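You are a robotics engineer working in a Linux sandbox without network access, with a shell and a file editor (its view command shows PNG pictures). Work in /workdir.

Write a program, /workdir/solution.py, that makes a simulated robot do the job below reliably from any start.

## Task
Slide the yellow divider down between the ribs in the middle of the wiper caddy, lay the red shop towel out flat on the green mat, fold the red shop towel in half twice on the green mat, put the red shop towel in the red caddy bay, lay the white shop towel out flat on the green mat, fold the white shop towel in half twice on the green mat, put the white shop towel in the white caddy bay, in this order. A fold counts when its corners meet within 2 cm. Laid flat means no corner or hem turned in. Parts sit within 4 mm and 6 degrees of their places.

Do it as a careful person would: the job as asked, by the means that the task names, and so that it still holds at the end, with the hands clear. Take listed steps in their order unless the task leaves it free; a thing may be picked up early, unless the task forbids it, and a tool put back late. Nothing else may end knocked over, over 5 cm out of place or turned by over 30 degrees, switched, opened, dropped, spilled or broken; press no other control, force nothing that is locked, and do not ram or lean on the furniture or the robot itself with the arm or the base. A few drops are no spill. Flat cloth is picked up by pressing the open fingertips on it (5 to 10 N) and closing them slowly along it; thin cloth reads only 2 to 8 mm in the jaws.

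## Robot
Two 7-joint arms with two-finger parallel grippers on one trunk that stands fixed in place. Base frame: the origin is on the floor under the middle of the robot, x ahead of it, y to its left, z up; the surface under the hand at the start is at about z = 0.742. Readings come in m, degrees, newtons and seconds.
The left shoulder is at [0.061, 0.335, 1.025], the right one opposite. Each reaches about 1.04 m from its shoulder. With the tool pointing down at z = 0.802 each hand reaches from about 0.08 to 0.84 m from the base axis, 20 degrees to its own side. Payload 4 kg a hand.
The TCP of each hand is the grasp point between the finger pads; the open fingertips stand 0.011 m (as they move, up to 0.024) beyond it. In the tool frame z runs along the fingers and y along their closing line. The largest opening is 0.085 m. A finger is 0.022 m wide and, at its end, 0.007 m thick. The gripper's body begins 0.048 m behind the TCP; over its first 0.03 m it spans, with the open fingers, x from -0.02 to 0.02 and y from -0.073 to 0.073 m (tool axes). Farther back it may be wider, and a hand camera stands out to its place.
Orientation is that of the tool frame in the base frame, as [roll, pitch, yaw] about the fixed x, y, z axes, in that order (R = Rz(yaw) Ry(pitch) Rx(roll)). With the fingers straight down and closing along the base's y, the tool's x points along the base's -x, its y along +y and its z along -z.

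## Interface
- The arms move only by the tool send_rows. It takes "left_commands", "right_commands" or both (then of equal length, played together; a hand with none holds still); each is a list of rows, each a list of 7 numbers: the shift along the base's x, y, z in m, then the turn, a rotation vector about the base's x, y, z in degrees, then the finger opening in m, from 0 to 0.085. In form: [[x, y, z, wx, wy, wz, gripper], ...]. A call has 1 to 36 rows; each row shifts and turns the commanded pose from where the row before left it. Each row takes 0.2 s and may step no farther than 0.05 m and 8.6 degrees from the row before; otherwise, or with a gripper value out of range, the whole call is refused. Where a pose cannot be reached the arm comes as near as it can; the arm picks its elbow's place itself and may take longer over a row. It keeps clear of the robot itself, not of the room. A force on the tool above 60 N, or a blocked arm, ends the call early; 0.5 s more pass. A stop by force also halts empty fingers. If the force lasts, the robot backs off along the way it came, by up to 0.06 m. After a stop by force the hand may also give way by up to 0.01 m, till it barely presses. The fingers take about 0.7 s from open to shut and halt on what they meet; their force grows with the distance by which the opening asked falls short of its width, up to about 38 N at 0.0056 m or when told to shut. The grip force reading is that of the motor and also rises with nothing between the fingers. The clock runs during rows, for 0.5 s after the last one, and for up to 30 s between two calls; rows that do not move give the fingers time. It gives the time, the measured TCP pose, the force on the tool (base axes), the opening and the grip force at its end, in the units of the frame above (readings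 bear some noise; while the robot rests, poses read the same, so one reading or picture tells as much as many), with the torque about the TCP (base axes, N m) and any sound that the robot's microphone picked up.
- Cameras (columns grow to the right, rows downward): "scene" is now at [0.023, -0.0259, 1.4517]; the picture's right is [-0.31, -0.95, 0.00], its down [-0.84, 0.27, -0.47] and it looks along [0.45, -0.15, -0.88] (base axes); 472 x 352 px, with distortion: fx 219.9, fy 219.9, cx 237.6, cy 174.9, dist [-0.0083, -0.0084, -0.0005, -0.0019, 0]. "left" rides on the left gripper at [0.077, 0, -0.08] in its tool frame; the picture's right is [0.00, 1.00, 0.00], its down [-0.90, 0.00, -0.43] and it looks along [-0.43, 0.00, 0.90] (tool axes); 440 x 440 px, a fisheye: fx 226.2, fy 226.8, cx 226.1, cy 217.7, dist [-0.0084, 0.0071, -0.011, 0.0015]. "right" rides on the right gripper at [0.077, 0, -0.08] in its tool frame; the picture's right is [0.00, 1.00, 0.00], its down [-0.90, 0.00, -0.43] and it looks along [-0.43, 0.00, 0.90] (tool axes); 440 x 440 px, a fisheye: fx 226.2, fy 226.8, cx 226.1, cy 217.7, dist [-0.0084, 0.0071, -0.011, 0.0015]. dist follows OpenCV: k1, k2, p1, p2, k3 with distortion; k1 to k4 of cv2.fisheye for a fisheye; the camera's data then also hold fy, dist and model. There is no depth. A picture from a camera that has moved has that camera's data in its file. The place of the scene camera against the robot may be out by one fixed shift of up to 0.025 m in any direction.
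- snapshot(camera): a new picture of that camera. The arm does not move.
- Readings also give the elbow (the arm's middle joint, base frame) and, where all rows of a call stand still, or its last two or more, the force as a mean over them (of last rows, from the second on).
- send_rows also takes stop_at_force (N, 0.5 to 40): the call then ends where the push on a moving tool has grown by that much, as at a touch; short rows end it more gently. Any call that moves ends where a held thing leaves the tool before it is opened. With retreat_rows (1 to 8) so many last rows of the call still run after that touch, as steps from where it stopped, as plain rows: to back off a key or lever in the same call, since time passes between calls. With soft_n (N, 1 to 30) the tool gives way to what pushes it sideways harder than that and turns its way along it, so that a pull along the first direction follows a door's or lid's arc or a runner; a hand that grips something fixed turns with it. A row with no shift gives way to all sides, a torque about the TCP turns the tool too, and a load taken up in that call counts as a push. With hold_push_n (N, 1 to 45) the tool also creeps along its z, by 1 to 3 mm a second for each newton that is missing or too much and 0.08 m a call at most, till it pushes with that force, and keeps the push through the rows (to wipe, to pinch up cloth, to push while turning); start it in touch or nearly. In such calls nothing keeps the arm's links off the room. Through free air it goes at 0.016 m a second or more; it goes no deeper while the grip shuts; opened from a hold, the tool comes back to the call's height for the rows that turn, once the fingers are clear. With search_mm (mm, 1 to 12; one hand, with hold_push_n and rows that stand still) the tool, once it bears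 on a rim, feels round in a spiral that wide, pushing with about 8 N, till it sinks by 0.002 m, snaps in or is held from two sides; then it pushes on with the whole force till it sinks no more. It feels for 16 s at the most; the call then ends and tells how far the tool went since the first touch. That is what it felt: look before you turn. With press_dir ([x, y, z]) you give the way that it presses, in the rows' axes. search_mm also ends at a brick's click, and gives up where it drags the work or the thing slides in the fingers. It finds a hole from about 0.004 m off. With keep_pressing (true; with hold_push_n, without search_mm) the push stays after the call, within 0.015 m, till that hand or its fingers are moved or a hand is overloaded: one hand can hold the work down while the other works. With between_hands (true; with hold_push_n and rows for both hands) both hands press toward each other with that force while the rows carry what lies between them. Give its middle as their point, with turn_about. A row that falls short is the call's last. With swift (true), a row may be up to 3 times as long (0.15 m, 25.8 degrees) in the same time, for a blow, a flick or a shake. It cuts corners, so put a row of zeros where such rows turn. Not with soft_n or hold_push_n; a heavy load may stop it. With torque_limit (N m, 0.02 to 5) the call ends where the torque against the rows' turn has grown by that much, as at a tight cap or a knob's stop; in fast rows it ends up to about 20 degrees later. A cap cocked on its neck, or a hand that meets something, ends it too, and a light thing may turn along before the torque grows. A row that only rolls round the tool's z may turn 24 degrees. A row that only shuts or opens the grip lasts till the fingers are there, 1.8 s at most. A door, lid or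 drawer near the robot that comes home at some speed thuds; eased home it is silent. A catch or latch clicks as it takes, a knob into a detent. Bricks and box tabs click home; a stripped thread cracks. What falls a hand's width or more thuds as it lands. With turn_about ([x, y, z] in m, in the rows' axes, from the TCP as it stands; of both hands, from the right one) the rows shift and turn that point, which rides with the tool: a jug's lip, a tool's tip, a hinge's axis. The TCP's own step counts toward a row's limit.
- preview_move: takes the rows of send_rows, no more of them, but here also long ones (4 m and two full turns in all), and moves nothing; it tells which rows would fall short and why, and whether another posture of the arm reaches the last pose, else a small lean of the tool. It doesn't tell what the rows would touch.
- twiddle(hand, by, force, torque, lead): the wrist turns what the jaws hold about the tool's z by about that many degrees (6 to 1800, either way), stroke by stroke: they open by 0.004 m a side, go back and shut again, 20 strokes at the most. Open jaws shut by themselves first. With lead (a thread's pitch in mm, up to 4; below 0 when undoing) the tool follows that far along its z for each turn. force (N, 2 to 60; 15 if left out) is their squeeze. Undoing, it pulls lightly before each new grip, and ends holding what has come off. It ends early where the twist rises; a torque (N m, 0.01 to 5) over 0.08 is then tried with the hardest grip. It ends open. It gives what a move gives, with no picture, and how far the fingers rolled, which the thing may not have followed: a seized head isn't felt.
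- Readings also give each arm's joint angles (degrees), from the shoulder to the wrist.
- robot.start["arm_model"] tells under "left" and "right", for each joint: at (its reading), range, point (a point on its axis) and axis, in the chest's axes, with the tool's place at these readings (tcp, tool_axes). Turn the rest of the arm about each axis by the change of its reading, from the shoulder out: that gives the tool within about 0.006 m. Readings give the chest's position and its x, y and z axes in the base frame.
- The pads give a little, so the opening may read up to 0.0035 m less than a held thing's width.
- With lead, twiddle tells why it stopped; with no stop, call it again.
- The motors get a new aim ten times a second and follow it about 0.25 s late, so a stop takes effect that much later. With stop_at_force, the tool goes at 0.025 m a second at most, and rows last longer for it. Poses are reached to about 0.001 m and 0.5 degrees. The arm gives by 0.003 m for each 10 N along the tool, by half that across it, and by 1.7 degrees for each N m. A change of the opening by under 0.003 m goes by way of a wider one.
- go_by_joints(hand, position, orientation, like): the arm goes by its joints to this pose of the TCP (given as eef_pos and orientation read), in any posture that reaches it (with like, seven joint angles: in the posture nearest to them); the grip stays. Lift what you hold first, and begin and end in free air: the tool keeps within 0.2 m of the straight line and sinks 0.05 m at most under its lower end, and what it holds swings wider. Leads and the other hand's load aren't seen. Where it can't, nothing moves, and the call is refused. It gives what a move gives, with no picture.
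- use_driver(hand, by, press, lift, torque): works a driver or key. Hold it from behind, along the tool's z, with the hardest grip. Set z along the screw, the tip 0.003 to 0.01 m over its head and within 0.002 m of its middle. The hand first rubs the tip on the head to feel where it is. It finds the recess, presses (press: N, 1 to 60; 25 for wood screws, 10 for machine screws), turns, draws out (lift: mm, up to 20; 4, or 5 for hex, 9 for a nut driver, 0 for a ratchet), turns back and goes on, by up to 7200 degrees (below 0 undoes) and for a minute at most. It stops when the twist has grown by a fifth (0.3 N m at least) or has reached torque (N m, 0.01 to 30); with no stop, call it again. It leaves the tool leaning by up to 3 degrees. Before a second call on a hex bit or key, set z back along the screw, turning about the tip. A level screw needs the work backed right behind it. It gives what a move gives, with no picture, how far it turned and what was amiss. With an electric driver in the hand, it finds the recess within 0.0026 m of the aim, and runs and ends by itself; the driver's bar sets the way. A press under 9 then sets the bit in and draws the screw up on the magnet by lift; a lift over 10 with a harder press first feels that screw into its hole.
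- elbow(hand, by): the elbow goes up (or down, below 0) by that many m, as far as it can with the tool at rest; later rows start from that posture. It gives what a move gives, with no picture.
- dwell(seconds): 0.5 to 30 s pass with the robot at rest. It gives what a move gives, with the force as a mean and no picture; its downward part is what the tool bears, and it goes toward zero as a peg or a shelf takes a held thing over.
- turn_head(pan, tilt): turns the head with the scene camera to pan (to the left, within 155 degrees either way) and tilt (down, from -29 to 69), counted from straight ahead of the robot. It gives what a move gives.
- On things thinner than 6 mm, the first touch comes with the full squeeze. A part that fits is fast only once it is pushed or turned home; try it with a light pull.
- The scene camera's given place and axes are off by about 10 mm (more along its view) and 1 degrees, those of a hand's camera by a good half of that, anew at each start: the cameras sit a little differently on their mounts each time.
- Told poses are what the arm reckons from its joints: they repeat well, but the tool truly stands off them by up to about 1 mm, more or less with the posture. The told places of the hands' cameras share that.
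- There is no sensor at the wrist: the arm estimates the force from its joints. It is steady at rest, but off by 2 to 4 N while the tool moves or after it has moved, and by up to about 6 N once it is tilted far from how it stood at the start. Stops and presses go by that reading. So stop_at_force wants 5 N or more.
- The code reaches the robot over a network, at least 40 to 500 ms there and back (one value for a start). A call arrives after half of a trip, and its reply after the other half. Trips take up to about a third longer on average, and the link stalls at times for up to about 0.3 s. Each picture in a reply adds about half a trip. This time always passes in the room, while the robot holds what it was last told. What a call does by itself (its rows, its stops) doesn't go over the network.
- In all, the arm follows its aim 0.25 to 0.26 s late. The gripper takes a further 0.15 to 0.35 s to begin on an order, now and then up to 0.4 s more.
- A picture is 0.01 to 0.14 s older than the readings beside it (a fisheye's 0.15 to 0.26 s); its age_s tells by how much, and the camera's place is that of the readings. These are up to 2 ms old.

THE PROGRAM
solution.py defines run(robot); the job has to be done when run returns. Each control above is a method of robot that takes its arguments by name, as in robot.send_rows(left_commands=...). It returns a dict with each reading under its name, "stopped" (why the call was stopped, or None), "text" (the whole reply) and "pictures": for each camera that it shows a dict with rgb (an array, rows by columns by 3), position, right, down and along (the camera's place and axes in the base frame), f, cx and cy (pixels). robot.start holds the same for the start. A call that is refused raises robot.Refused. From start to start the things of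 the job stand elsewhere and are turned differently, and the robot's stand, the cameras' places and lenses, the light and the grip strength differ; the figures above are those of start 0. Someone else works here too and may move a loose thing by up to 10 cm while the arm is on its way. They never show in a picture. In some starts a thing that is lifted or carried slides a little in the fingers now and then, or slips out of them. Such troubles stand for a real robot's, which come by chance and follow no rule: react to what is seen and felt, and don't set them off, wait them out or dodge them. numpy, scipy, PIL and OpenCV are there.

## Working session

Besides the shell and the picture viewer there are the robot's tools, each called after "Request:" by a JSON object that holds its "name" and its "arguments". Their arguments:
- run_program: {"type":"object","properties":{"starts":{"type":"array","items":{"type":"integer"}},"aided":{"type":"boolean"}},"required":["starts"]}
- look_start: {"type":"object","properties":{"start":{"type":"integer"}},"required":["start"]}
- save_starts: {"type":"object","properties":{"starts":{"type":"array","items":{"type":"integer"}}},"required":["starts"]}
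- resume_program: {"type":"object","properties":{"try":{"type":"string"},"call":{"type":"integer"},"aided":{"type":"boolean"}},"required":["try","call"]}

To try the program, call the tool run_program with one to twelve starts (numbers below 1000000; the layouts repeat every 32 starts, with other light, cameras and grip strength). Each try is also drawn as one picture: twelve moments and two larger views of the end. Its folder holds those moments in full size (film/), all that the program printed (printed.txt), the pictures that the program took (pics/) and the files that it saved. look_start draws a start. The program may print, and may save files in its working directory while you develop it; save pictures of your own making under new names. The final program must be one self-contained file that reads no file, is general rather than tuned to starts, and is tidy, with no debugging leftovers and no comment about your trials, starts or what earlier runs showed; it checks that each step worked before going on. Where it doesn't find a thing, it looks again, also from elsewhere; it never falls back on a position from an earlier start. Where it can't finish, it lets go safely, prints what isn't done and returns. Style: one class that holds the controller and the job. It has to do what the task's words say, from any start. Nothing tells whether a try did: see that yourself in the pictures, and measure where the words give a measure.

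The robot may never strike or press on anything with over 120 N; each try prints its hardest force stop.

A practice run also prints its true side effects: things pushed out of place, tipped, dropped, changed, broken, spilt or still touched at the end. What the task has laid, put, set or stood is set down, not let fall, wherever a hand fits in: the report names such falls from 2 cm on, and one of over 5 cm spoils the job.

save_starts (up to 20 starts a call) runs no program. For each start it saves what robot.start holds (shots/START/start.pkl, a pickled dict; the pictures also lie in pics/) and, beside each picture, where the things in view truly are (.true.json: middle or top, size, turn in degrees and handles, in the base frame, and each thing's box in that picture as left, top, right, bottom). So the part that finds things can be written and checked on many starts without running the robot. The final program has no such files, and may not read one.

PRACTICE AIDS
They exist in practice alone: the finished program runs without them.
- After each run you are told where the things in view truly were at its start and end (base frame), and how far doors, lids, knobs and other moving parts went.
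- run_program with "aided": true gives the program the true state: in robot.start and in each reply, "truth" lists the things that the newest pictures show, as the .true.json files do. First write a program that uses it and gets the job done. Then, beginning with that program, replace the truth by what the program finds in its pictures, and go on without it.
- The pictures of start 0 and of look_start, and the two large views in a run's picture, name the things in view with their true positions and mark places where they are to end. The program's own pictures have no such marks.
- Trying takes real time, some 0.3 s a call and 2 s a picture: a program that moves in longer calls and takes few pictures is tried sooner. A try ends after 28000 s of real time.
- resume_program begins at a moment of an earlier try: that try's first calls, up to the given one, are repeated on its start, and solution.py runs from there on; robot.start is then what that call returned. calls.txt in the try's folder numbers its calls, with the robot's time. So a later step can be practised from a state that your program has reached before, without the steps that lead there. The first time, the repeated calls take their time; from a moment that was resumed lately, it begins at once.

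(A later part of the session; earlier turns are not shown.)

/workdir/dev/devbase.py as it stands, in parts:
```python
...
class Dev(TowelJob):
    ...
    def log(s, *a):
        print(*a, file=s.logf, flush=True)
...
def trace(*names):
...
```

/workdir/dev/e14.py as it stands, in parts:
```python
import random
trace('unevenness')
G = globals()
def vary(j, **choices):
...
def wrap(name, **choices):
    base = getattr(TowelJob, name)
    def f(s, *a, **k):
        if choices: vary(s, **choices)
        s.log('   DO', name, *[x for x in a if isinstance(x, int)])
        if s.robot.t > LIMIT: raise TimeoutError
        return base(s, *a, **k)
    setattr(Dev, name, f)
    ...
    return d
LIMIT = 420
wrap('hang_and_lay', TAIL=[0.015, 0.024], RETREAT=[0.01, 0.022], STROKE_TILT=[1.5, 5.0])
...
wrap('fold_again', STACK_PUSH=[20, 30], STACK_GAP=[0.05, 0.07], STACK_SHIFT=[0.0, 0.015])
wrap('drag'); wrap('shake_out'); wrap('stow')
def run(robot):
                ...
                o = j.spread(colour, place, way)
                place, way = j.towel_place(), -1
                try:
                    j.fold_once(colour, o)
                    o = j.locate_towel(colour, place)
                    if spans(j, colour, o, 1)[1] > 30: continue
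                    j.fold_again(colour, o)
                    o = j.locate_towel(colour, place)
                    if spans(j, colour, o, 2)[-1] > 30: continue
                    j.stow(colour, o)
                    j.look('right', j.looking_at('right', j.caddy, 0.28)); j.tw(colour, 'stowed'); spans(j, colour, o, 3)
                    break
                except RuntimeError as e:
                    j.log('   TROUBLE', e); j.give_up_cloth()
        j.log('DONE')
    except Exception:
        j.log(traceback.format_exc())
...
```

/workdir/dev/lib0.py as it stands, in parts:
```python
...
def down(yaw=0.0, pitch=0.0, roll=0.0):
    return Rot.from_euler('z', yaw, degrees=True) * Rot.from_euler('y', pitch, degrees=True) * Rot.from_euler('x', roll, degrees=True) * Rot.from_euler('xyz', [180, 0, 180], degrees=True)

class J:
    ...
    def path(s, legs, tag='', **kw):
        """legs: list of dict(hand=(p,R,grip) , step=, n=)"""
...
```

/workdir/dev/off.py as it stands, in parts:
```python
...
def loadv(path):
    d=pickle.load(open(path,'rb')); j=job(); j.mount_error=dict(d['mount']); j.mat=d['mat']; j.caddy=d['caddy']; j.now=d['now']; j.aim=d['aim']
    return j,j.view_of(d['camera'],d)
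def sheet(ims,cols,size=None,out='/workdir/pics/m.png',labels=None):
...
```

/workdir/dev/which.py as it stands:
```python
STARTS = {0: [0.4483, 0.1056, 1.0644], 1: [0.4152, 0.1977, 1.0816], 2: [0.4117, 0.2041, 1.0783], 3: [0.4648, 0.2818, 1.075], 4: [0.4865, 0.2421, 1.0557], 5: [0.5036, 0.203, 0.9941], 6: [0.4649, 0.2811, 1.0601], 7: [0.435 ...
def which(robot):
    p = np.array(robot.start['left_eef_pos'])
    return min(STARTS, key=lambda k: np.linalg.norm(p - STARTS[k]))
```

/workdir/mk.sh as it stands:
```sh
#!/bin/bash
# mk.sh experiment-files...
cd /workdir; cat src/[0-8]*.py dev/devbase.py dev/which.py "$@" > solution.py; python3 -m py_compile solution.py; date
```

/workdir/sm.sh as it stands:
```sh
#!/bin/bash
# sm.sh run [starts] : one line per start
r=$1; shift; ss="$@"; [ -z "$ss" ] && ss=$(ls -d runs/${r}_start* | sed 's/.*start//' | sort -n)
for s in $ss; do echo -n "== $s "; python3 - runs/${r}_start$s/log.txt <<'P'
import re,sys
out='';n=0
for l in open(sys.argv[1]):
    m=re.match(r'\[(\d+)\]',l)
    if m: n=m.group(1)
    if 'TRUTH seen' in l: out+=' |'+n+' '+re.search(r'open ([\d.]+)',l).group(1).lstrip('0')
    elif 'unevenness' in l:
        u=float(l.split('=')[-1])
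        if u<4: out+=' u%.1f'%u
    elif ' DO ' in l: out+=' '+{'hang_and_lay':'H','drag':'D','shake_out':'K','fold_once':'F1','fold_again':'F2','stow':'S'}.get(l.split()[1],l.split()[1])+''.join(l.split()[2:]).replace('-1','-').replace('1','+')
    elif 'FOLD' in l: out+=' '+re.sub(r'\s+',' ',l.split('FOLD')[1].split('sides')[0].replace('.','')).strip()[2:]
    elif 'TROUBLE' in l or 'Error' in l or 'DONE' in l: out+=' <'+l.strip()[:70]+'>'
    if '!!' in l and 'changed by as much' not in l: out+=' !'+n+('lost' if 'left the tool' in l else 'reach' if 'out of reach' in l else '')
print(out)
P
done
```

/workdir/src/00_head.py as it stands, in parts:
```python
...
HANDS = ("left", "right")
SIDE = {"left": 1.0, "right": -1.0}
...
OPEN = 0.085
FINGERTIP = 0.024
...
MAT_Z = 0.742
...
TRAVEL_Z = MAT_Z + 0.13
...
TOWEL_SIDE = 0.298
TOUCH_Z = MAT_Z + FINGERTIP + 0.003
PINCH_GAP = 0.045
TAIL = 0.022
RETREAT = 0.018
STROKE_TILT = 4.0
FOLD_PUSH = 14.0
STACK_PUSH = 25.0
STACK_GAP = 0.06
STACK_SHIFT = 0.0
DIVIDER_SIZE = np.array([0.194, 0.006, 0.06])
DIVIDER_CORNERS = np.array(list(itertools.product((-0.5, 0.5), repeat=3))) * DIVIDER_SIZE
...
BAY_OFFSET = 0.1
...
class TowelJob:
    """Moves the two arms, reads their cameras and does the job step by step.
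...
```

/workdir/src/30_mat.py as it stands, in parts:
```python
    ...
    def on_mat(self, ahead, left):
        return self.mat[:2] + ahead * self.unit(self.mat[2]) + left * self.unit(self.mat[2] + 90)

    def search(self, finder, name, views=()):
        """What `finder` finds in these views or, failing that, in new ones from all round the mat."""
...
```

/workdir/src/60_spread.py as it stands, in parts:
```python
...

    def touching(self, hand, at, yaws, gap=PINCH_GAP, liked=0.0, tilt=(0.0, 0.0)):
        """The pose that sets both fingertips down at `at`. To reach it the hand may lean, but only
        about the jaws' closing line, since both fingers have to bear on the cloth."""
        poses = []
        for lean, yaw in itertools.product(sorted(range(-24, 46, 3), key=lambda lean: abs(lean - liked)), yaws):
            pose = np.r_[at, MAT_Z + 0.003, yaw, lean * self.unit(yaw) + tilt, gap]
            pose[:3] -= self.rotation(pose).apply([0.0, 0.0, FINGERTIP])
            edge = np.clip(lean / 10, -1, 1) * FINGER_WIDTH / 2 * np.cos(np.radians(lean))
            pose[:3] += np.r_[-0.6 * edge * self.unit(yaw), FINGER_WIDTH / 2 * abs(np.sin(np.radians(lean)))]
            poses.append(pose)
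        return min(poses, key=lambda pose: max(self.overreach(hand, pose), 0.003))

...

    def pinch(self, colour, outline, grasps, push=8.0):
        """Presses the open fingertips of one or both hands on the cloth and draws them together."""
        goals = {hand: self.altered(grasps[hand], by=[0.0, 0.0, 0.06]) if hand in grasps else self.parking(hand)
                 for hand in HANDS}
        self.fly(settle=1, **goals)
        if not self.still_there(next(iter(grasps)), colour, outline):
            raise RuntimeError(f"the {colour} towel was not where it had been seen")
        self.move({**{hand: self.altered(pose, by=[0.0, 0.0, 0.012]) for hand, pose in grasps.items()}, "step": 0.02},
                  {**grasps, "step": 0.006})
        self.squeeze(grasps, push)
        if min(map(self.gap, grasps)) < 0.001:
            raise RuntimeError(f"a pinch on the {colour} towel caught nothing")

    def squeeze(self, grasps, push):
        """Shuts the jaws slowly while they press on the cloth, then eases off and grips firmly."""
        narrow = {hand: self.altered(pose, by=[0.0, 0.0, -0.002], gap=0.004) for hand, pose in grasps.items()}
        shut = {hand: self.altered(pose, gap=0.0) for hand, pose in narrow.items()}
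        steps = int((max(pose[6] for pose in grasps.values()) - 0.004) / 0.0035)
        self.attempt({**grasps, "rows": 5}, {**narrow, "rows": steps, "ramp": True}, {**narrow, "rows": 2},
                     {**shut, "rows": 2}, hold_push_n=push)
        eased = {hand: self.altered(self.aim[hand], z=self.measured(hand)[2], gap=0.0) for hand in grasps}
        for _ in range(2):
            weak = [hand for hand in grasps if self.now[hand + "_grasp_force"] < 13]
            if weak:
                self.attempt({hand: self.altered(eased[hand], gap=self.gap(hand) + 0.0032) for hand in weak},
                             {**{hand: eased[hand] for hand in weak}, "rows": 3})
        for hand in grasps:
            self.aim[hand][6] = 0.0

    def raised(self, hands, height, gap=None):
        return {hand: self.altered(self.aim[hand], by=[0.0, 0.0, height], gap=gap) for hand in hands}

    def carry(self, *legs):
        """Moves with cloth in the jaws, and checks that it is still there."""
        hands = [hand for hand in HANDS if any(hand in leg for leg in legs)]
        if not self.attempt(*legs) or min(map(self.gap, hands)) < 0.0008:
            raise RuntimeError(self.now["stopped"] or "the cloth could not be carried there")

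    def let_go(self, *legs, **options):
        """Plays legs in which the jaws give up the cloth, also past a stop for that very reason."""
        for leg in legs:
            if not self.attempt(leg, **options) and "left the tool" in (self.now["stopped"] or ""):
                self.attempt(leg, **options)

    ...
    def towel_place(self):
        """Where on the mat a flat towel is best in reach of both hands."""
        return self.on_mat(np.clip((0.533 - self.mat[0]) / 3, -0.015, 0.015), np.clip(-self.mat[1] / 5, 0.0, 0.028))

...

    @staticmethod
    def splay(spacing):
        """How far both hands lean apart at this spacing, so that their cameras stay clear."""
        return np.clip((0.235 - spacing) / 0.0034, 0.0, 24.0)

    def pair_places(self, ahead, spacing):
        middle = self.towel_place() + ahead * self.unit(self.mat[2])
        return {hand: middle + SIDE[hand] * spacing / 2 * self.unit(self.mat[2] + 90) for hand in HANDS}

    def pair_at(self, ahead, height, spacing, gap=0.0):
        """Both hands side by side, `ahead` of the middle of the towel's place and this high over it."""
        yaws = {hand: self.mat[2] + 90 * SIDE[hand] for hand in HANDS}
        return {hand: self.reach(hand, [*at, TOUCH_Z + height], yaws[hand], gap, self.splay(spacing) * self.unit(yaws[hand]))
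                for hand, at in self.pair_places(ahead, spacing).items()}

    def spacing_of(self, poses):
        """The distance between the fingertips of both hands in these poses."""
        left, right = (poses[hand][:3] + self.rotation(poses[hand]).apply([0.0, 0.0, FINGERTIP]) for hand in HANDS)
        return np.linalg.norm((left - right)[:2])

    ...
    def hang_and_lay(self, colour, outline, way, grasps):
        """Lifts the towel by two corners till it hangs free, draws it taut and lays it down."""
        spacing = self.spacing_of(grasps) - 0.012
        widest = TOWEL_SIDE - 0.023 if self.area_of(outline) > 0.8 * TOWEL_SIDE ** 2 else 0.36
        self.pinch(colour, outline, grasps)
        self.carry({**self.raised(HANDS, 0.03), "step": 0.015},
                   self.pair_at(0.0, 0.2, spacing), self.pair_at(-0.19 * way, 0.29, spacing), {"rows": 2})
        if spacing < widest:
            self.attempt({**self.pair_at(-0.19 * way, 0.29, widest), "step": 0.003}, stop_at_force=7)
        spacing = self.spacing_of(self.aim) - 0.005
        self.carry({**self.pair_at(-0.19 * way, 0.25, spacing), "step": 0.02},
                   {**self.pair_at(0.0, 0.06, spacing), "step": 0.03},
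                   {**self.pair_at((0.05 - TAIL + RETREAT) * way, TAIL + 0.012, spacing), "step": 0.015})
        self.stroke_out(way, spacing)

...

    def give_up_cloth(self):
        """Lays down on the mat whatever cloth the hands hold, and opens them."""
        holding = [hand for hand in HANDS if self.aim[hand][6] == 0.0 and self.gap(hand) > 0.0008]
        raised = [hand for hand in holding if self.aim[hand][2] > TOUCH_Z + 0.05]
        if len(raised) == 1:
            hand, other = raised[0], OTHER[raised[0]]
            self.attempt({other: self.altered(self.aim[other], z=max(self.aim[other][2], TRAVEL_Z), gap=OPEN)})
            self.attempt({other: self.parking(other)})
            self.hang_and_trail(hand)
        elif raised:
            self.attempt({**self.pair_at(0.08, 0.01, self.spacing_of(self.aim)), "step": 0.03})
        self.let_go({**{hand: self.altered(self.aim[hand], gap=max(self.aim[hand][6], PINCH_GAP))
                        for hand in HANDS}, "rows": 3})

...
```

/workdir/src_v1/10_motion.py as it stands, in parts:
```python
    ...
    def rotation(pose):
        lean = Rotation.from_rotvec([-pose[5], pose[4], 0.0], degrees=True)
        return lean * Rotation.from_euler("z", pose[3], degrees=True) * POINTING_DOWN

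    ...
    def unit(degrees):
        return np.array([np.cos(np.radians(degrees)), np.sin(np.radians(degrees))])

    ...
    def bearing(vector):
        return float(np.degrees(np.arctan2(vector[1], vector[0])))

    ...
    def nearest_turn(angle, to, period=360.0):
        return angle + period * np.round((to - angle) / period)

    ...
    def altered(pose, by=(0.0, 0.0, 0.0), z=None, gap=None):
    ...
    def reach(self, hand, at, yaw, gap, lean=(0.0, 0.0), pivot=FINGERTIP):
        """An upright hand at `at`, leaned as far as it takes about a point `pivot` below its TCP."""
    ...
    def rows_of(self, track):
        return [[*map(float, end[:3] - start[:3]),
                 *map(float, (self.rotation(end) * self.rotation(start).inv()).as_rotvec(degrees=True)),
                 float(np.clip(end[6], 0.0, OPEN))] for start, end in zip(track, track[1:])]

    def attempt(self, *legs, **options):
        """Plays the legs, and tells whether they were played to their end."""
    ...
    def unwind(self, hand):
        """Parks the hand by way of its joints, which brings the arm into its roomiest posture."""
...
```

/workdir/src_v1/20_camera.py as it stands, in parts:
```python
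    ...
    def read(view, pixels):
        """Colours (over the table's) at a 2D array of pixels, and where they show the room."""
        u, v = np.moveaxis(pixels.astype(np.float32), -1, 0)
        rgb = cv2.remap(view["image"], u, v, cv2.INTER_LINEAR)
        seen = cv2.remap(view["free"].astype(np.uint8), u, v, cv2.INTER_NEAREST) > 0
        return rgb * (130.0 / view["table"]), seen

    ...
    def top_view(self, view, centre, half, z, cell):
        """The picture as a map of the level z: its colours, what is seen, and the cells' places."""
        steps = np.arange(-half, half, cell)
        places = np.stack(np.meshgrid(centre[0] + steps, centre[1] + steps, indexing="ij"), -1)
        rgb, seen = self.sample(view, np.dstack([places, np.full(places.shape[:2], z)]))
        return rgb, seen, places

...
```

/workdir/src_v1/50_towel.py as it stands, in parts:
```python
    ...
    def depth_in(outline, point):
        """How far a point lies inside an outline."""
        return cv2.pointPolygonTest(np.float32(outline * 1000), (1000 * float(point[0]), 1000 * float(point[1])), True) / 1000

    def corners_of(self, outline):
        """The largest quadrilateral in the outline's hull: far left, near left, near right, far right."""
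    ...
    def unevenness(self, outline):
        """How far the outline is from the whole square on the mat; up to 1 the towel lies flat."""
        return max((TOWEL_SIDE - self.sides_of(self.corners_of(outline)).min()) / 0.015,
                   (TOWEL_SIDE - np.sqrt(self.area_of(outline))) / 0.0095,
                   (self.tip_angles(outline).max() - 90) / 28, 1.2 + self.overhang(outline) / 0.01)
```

View /workdir/pics/m.png

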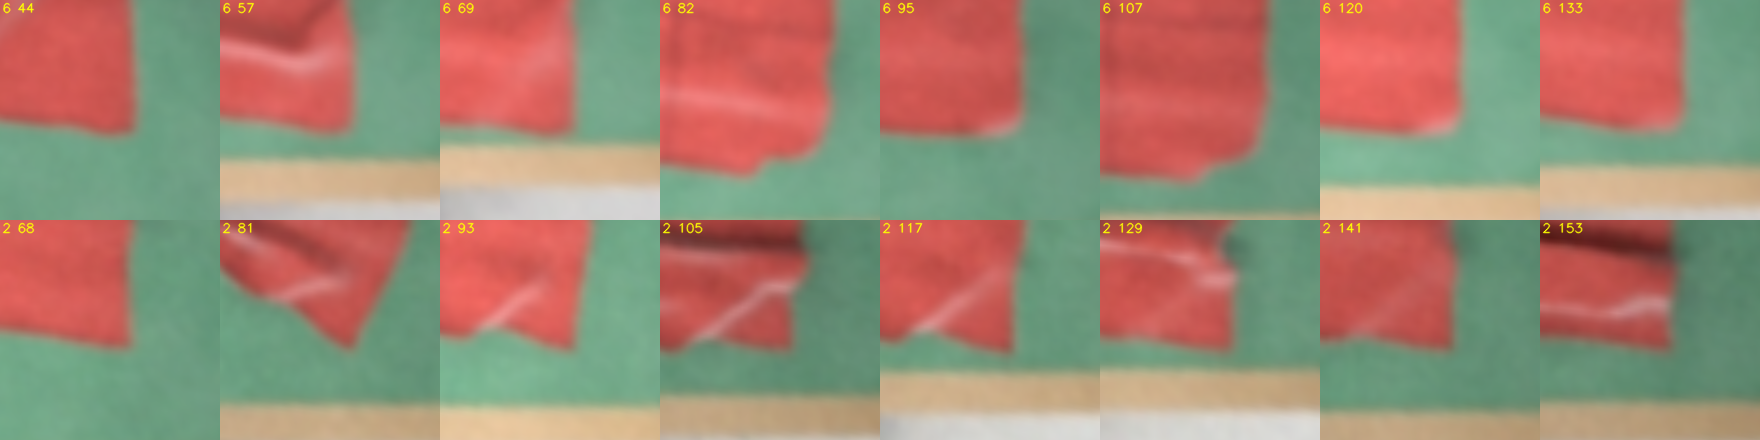

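```bash
cd /workdir && cat > fv.py <<'E'
# fv.py run tags cols size starts... : top views at each FOLD line with the true corners
import sys,re; sys.path.insert(0,'/workdir/dev')
from off import *
run,tags,cols,size=sys.argv[1],sys.argv[2],int(sys.argv[3]),int(sys.argv[4])
starts=sys.argv[5:] or sorted((d.split('start')[-1] for d in glob.glob(f'/workdir/runs/{run}_start*')),key=int)
ims=[];lab=[]
for s in starts:
    for l in open(f'/workdir/runs/{run}_start{s}/log.txt'):
        m=re.match(r'\[(\d+)\] shoot',l)
        if m: n=int(m.group(1))
        m=re.search(r'TRUTH \w+ (\w+)',l)
        if m: col=m.group(1)
        if ' FOLD ' in l and l.split()[1] in tags:
            tag=l.split()[1]
            j,v=loadv(glob.glob(f'/workdir/runs/{run}_start{s}/v{n:04d}_*')[0])
            T=v['truth'][col+' shop towel']; t=np.array(T['own_corners'])
            mid=[x for k,x in T.items() if k.startswith(('middle','pos','centre','center'))][0]
            cen=j.caddy[:2]+[(-0.1,0.1)[col=='red'],0] if tag=='3' else np.array(mid[:2]); h=0.17 if tag=='1' else 0.125
            rgb,_,_=j.top_view(v,cen,h,MAT_Z+0.004,2*h/size); im=np.ascontiguousarray((rgb*v['table']/130*(0.95 if col=='white' else 1.15))[::-1,::-1])
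            for p,r in zip(t[np.argsort(t[:,2])],(4,3,2,1)): cv2.circle(im,(int((cen[1]+h-p[1])/2/h*size),int((cen[0]+h-p[0])/2/h*size)),r,(0,0,255),1 if r>1 else -1)
            ims.append(im); lab.append(f'{s} {n} F{tag} '+re.search(r'\[(.*?)\]',l).group(1).split()[-1])
sheet(ims,cols,labels=lab)
E
python3 fv.py 023 123 6 300
```

```text
(no output)
```

View /workdir/pics/m.png

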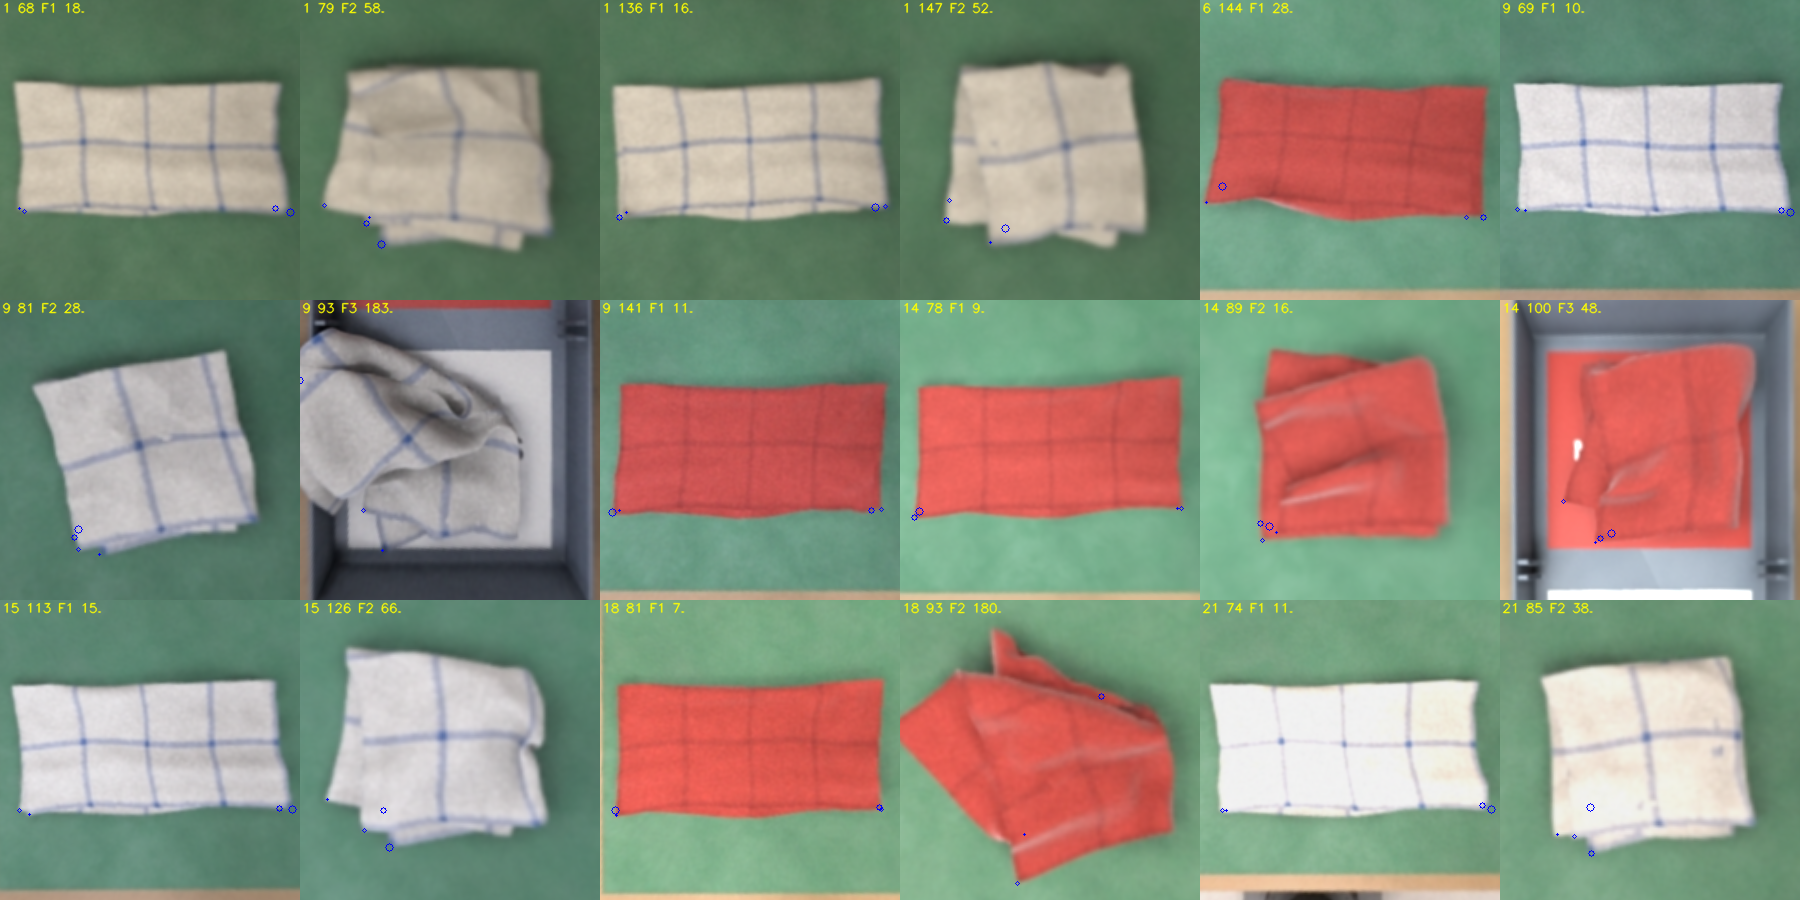

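```bash
cd /workdir && python3 - <<'E'
p='src/00_head.py'; s=open(p).read()
s=s.replace("TAIL = 0.022\nRETREAT = 0.018\nSTROKE_TILT = 4.0\nFOLD_PUSH = 14.0\nSTACK_PUSH = 25.0\nSTACK_GAP = 0.06\nSTACK_SHIFT = 0.0\n",
"TAIL = 0.014\nLANDING = (30.0, 0.004)\nFOLD_PUSH = 12.0\nSTACK_PUSH = 28.0\nSTACK_GAP = 0.06\nOUTER = True\nSTOW = (0.05, 0.008, 15.0)\n")
open(p,'w').write(s)
p='src/60_spread.py'; s=open(p).read()
s=s.replace('''            pose[:3] -= self.rotation(pose).apply([0.0, 0.0, FINGERTIP])
            edge''','''            pose[:3] -= self.rotation(pose).apply([0.0, 0.0, self.fingertip(gap)])
            edge''')
s=s.replace('''    def touching(self''','''    @staticmethod
    def fingertip(gap):
        """How far the fingertips stand beyond the TCP at this opening."""
        return FINGERTIP - 0.013 * (gap / OPEN) ** 2.5

    def tip_of(self, pose):
        return pose[:3] + self.rotation(pose).apply([0.0, 0.0, self.fingertip(pose[6])])

    def touching(self''')
s=s.replace('''    def pinch(self, colour, outline, grasps, push=8.0):''','''    def pinch(self, colour, outline, grasps, push=8.0, drift=(0.0, 0.0)):''')
s=s.replace("self.squeeze(grasps, push)","self.squeeze(grasps, push, drift)")
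s=s.replace('''    def squeeze(self, grasps, push):
        """Shuts the jaws slowly while they press on the cloth, then eases off and grips firmly."""
        narrow = {hand: self.altered(pose, by=[0.0, 0.0, -0.002], gap=0.004) for hand, pose in grasps.items()}
''','''    def squeeze(self, grasps, push, drift):
        """Shuts the jaws slowly while they press on the cloth, then eases off and grips firmly."""
        narrow = {hand: self.altered(pose, gap=0.004) for hand, pose in grasps.items()}
        for hand, pose in narrow.items():
            pose[:3] += self.tip_of(grasps[hand]) - self.tip_of(pose) + np.r_[drift, -0.001]
''')
s=s.replace('''    def pair_at(self, ahead, height, spacing, gap=0.0):
        """Both hands side by side, `ahead` of the middle of the towel's place and this high over it."""
        yaws = {hand: self.mat[2] + 90 * SIDE[hand] for hand in HANDS}
        return {hand: self.reach(hand, [*at, TOUCH_Z + height], yaws[hand], gap, self.splay(spacing) * self.unit(yaws[hand]))
''','''    def pair_at(self, ahead, height, spacing, tilt=0.0):
        """Both hands side by side, `ahead` of the middle of the towel's place and this high over it."""
        yaws = {hand: self.mat[2] + 90 * SIDE[hand] for hand in HANDS}
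        return {hand: self.reach(hand, [*at, TOUCH_Z + height], yaws[hand], 0.0,
                                 self.splay(spacing) * self.unit(yaws[hand]) + tilt * self.unit(self.mat[2]))
''')
s=s.replace('''        left, right = (poses[hand][:3] + self.rotation(poses[hand]).apply([0.0, 0.0, FINGERTIP]) for hand in HANDS)
        return np.linalg.norm((left - right)[:2])''','''        return np.linalg.norm((self.tip_of(poses["left"]) - self.tip_of(poses["right"]))[:2])''')
a=s.index("        self.carry({**self.pair_at(-0.19 * way, 0.25, spacing)"); b=s.index("    def give_up_cloth")
s=s[:a]+'''        tilt, retreat = LANDING
        self.carry({**self.pair_at(-0.19 * way, 0.26, spacing), "step": 0.02},
                   {**self.pair_at(0.02 * way, 0.055, spacing, -tilt * way), "step": 0.03},
                   {**self.pair_at((0.087 - TAIL + retreat) * way, TAIL + 0.004, spacing, -tilt * way), "step": 0.015},
                   {"rows": 1}, {**self.pair_at((0.087 - TAIL) * way, 0.003, spacing, -tilt * way), "step": 0.008})
        self.stroke_out(way, spacing)

    def stroke_out(self, way, spacing):
        """Presses the pinched hem on the mat and draws its pleat flat between the parting fingers."""
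        def pressing(ahead, gap, wider=0.0):
            return {hand: self.touching(hand, at, [self.mat[2] + 90 * SIDE[hand]], gap, self.splay(spacing))
                    for hand, at in self.pair_places((ahead - TAIL) * way, spacing + wider).items()}

        self.carry(pressing(0.087, 0.0))
        self.attempt({**pressing(0.087, 0.0), "rows": 4}, {**pressing(0.125, 0.04, 0.003), "rows": 7, "ramp": True},
                     {**pressing(0.142, 0.068, 0.005), "rows": 6, "ramp": True}, {"rows": 2}, hold_push_n=7)
        self.let_go({**self.raised(HANDS, 0.03, 0.068), "step": 0.015})

'''+s[b:]
open(p,'w').write(s)
E
cat > src/70_fold.py <<'E'

    # ------------------------------------------------------------------ folding

    def strip_place(self):
        """Where on the mat the halved towel is best in reach of both hands."""
        return self.on_mat(np.clip((0.533 - self.mat[0]) / 3, -0.015, 0.015), np.clip(-0.04 - self.mat[1], -0.1, 0.1))

    def lay_folded(self, places, yaws, leans, heading, drop, thickness, sweep=0.04):
        """Lays down the cloth that hangs `drop` from the hands, trailing it toward `heading` till
        they are at their places, and brushes the pinched fold out of the jaws."""
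        def poses(ahead, height, gap=0.0):
            return {hand: self.reach(hand, [*(at + ahead * self.unit(heading)), TOUCH_Z + height], yaws[hand], gap,
                                     leans[hand] * self.unit(yaws[hand])) for hand, at in places.items()}

        high = max(drop + 0.027, *(self.tip_of(self.aim[hand])[2] - MAT_Z - 0.003 for hand in places))
        self.carry({**poses(-drop - 0.022, high), "step": 0.02}, {"rows": 3},
                   {**poses(-drop - 0.012, drop + 0.002), "step": 0.02},
                   {**poses(-0.02, 0.03), "step": 0.02}, {**poses(0.0, thickness), "step": 0.01})
        gap = 0.016 + thickness
        self.let_go({**poses(0.0, thickness + 0.002, gap), "rows": 3, "ramp": True},
                    {**poses(sweep, thickness + 0.004, gap), "step": 0.01}, {**poses(sweep, 0.07, gap), "step": 0.02})

    def fold_along(self, colour, outline, ends, yaws, lean, gap, push, heading, thickness):
        """Lifts the towel by the line between two middles of its edges, one for each hand, so that
        its halves hang together, and lays it down. The yaws are those of a towel that lies square."""
        line = ends["left"] - ends["right"]
        square = self.nearest_turn(heading + 90, self.bearing(line), 180)
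        askew = self.nearest_turn(self.bearing(line) - square, 0.0)
        grasps = {}
        for hand, end in ends.items():
            at = end + (self.depth_in(outline, end) - 0.011 - thickness) * SIDE[hand] * self.unit(square + askew)
            grasps[hand] = self.touching(hand, at, [yaws[hand] + askew], gap, lean)
        places = {hand: self.strip_place() + (0.075 - gap / 2 - 0.01) * self.unit(heading)
                  + SIDE[hand] * (self.spacing_of(grasps) / 2 + 0.001) * self.unit(square) for hand in HANDS}
        self.pinch(colour, outline, grasps, push)
        self.carry({**self.raised(HANDS, 0.08), "step": 0.02})
        self.lay_folded(places, yaws, dict.fromkeys(HANDS, lean), heading, (TOWEL_SIDE - gap) / 2, thickness)

    def fold_once(self, colour, outline):
        far_left, near_left, near_right, far_right = self.corners_of(outline)
        self.fold_along(colour, outline, {"left": (near_left + near_right) / 2, "right": (far_left + far_right) / 2},
                        dict.fromkeys(HANDS, self.mat[2]), 0.0, PINCH_GAP, FOLD_PUSH, self.mat[2] - 90, 0.004)

    def fold_again(self, colour, outline):
        far_left, near_left, near_right, far_right = self.corners_of(outline)
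        self.fold_along(colour, outline, {"left": (near_left + far_left) / 2, "right": (near_right + far_right) / 2},
                        {hand: self.mat[2] + (270 if OUTER else 90) * SIDE[hand] for hand in HANDS}, -6.0 if OUTER else 30.0,
                        STACK_GAP, STACK_PUSH, self.mat[2], 0.008)

    # ------------------------------------------------------------------ stowing

    def stow(self, colour, outline):
        """Takes the folded towel by its last fold and lays it into its bay."""
        gap, beyond, push = STOW
        far_left, _, _, far_right = self.corners_of(outline)
        outward = self.bearing(far_left - far_right) - 90
        fold = (far_left + far_right) / 2
        at = fold + (self.depth_in(outline, fold) + beyond - gap / 2) * self.unit(outward)
        grasp = self.touching("right", at, [outward - 90], gap, tilt=3.0 * (beyond > 0) * self.unit(outward))
        self.pinch(colour, outline, {"right": grasp}, push, -(beyond > 0) * (gap / 2 - 0.003) * self.unit(outward))
        self.carry({"right": self.altered(self.aim["right"], by=np.r_[-0.03 * self.unit(outward), 0.06]), "step": 0.02},
                   {"right": self.altered(self.aim["right"], by=np.r_[-0.06 * self.unit(outward), 0.19]), "step": 0.025})
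        heading = self.nearest_turn(self.caddy[2], -90.0, 90)
        bay = self.caddy[:2] + BAY_OFFSET * (1 if colour == "red" else -1) * self.unit(self.caddy[2])
        drop = TOWEL_SIDE / 2 - gap + beyond
        self.lay_folded({"right": bay + (drop - 0.065) * self.unit(heading)}, {"right": heading - 90}, {"right": 0.0},
                        heading, drop, 0.008, 0.035)
E
cat > dev/e15.py <<'E'


def run(robot):
    import re
    j = Dev(robot)
    for h in HANDS: j.unwind(h)
    home = dict(j.aim)
    def check(legs):
        j.aim = dict(home)
        tr = {h: [home[h]] for h in HANDS}
        for n, leg in enumerate(legs):
            for h in HANDS: tr[h] += list(np.linspace(tr[h][-1], leg[h], 7 if n == 0 else 2))[1:]
        t = robot.preview_move(**{h + '_commands': j.rows_of(tr[h]) for h in HANDS})['text']
        m = re.findall(r'row (\d+): ([a-z 0-9]+)[^;]*; short by ([\d.]+) m and ([\d.]+)', t)
        return 'ok' if not m else ','.join(f'{a}{b[-9:]}{c}' for a, b, c, d in m[:3])
    for x, y in ((0.483, -0.19), (0.483, -0.04), (0.583, -0.19), (0.583, 0.01), (0.533, -0.09)):
        j.mat = np.array([x, y, 0.0]); out = []
        for heading in (-90, 90):
            c, e = j.towel_place(), j.strip_place()
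            g = {h: j.touching(h, c - SIDE[h] * np.array([0.135, 0]), [0.0]) for h in HANDS}
            P = lambda a, z: {h: j.reach(h, [*(e - SIDE[h] * np.array([0.135, 0]) + a * j.unit(heading)), TOUCH_Z + z], 0.0, 0.0) for h in HANDS}
            out.append(f'F1 {heading}: ' + check([{h: j.altered(g[h], z=TRAVEL_Z) for h in HANDS}, g, P(-0.11, 0.155), P(0.02, 0.03), P(0.08, 0.008), P(0.08, 0.07)]))
        for yaw, lean in ((270, -6), (270, 0), (90, 30), (90, 24)):
            g = {h: j.touching(h, e + SIDE[h] * np.array([0, 0.055]), [yaw * SIDE[h]], 0.06, lean) for h in HANDS}
            P = lambda a, z: {h: j.reach(h, [*(e + SIDE[h] * np.array([0, 0.056]) + a * j.unit(0)), TOUCH_Z + z], yaw * SIDE[h], 0.0, lean * j.unit(yaw * SIDE[h])) for h in HANDS}
            out.append(f'F2 {yaw} {lean}: ' + check([{h: j.altered(g[h], by=[0, 0.1 * SIDE[h], 0.1]) for h in HANDS}, g, P(-0.11, 0.155), P(0.02, 0.03), P(0.08, 0.008), P(0.08, 0.07)]))
        j.log('SCAN', x, y, ' | '.join(out))
E
./mk.sh dev/e15.py
```

```text
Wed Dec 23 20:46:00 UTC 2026
```

Request:
{"name": "run_program", "arguments": {"starts": [0], "aided": true}}

```text
start 0: the program ran to its end; ended at 12 s after 32 calls; force stops 0; side effects: none; picture: runs/024_start0/film.png
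truly, at the start (base frame, m): yellow divider middle [0.709, -0.208, 0.774], turned -84.0 degrees; red shop towel middle [0.43, 0.181, 0.754], its own corners [[0.352, 0.239, 0.746], [0.381, 0.156, 0.766], [0.532, 0.128, 0.741], [0.481, 0.27, 0.741]], 28% lying open; green mat top [0.483, -0.14, 0.742], turned -90.0 degrees; red caddy bay top [0.62, -0.475, 0.744], turned -90.0 degrees; white shop towel middle [0.657, 0.178, 0.751], its own corners [[0.567, 0.087, 0.741], [0.718, 0.078, 0.741], [0.767, 0.245, 0.741], [0.629, 0.257, 0.759]], 33% lying open; white caddy bay top [0.42, -0.475, 0.744], turned -90.0 degrees; wiper caddy middle [0.52, -0.475, 0.762], turned -90.0 degrees; divider rest middle [0.709, -0.208, 0.751], turned -84.0 degrees
truly, at the end (base frame, m): yellow divider middle [0.709, -0.208, 0.774], turned -84.0 degrees; red shop towel middle [0.43, 0.181, 0.754], its own corners [[0.352, 0.239, 0.746], [0.381, 0.156, 0.766], [0.532, 0.128, 0.741], [0.481, 0.27, 0.741]], 28% lying open; green mat top [0.483, -0.14, 0.742], turned -90.0 degrees; red caddy bay top [0.62, -0.475, 0.744], turned -90.0 degrees; white shop towel middle [0.657, 0.178, 0.751], its own corners [[0.567, 0.087, 0.741], [0.718, 0.078, 0.741], [0.767, 0.245, 0.741], [0.629, 0.257, 0.759]], 33% lying open; white caddy bay top [0.42, -0.475, 0.744], turned -90.0 degrees; wiper caddy middle [0.52, -0.475, 0.762], turned -90.0 degrees
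```

```bash
cd /workdir; cat runs/024_start0/log.txt | tail -6 | cut -c1-400
```

```text
[2] t=7.0 unwind<run | r0 [0.4495, -0.55, 1.0123] F=[1.1, 1.5, 0.2] gap=85.1 g=0.1 j7=120
SCAN 0.483 -0.19 F1 -90: ok | F1 90: ok | F2 270 -6: ok | F2 270 0: ok | F2 90 30: ok | F2 90 24: ok
SCAN 0.483 -0.04 F1 -90: ok | F1 90: ok | F2 270 -6: ok | F2 270 0: ok | F2 90 30: ok | F2 90 24: ok
SCAN 0.583 -0.19 F1 -90: ok | F1 90: 8other arm0.028 | F2 270 -6: ok | F2 270 0: ok | F2 90 30: ok | F2 90 24: ok
SCAN 0.583 0.01 F1 -90: ok | F1 90: 8other arm0.006 | F2 270 -6: ok | F2 270 0: ok | F2 90 30: ok | F2 90 24: ok
SCAN 0.533 -0.09 F1 -90: ok | F1 90: ok | F2 270 -6: ok | F2 270 0: ok | F2 90 30: ok | F2 90 24: ok
```

```bash
cd /workdir && python3 - <<'E'
p='dev/e14.py'; s=open(p).read()
a=s.index("LIMIT = 420"); b=s.index("wrap('drag')")
s=s[:a]+'''LIMIT = 430
wrap('hang_and_lay', TAIL=[0.010, 0.018], LANDING=[(30.0, 0.004), (30.0, 0.0), (0.0, 0.01)])
wrap('fold_once', FOLD_PUSH=[12])
wrap('fold_again', STACK_PUSH=[28], STACK_GAP=[0.05, 0.062], OUTER=[True, False])
wrap('stow', STOW=[(0.045, 0.008, 12.0), (0.06, 0.008, 20.0), (0.06, -0.004, 30.0)])
'''+s[b:]
s=s.replace("wrap('shake_out'); wrap('stow')","wrap('shake_out')")
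s=s.replace("[-1] > 30: continue","[-1] > 45: continue")
s=s.replace("def run(robot):","""Dev.unevenness = lambda s, o: s.log('   unevenness =', TowelJob.unevenness(s, o)) or TowelJob.unevenness(s, o) / 1.2
def run(robot):""").replace("trace('unevenness')\n","")
open(p,'w').write(s)
s=open('sm.sh').read().replace("elif ' DO ' in l:","elif l.startswith('   DO '):").replace("elif 'FOLD' in l:","elif l.startswith('   FOLD '):").replace("elif 'TROUBLE' in l or 'Error' in l or 'DONE' in l:","elif 'TROUBLE' in l or re.match(r'\\w+Error:|DONE',l):")
open('sm.sh','w').write(s)
E
cat > va.py <<'E'
# va.py run action : outcome by variant
import sys,re,glob,collections
res=collections.defaultdict(list)
for f in sorted(glob.glob(f'/workdir/runs/{sys.argv[1]}_start*/log.txt')):
    var=cur=None; op=0; s=f.split('start')[1].split('/')[0]
    for l in open(f):
        if l.startswith('   VAR'): var=l[7:].strip()
        elif l.startswith('   DO '):
            cur=(var,' '.join(l.split()[2:])) if l.split()[1]==sys.argv[2] and (sys.argv[2]!='hang_and_lay' or op>0.78) else None
        elif 'TRUTH seen' in l: op=float(re.search(r'open ([\d.]+)',l).group(1))
        elif cur and l.startswith('   unevenness'): res[cur[0]].append('%s%.1f'%(cur[1].replace('-1','-').replace('1','+'),float(l.split('=')[-1]))); cur=None
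        elif cur and l.startswith('   FOLD '): res[cur[0]].append(s+':'+re.search(r'\[(.*?)\]',l).group(1).split()[-1].rstrip('.')); cur=None
for k in sorted(res,key=str): print(k,' '.join(res[k]))
E
./mk.sh dev/e14.py
```

```text
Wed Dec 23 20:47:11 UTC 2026
```

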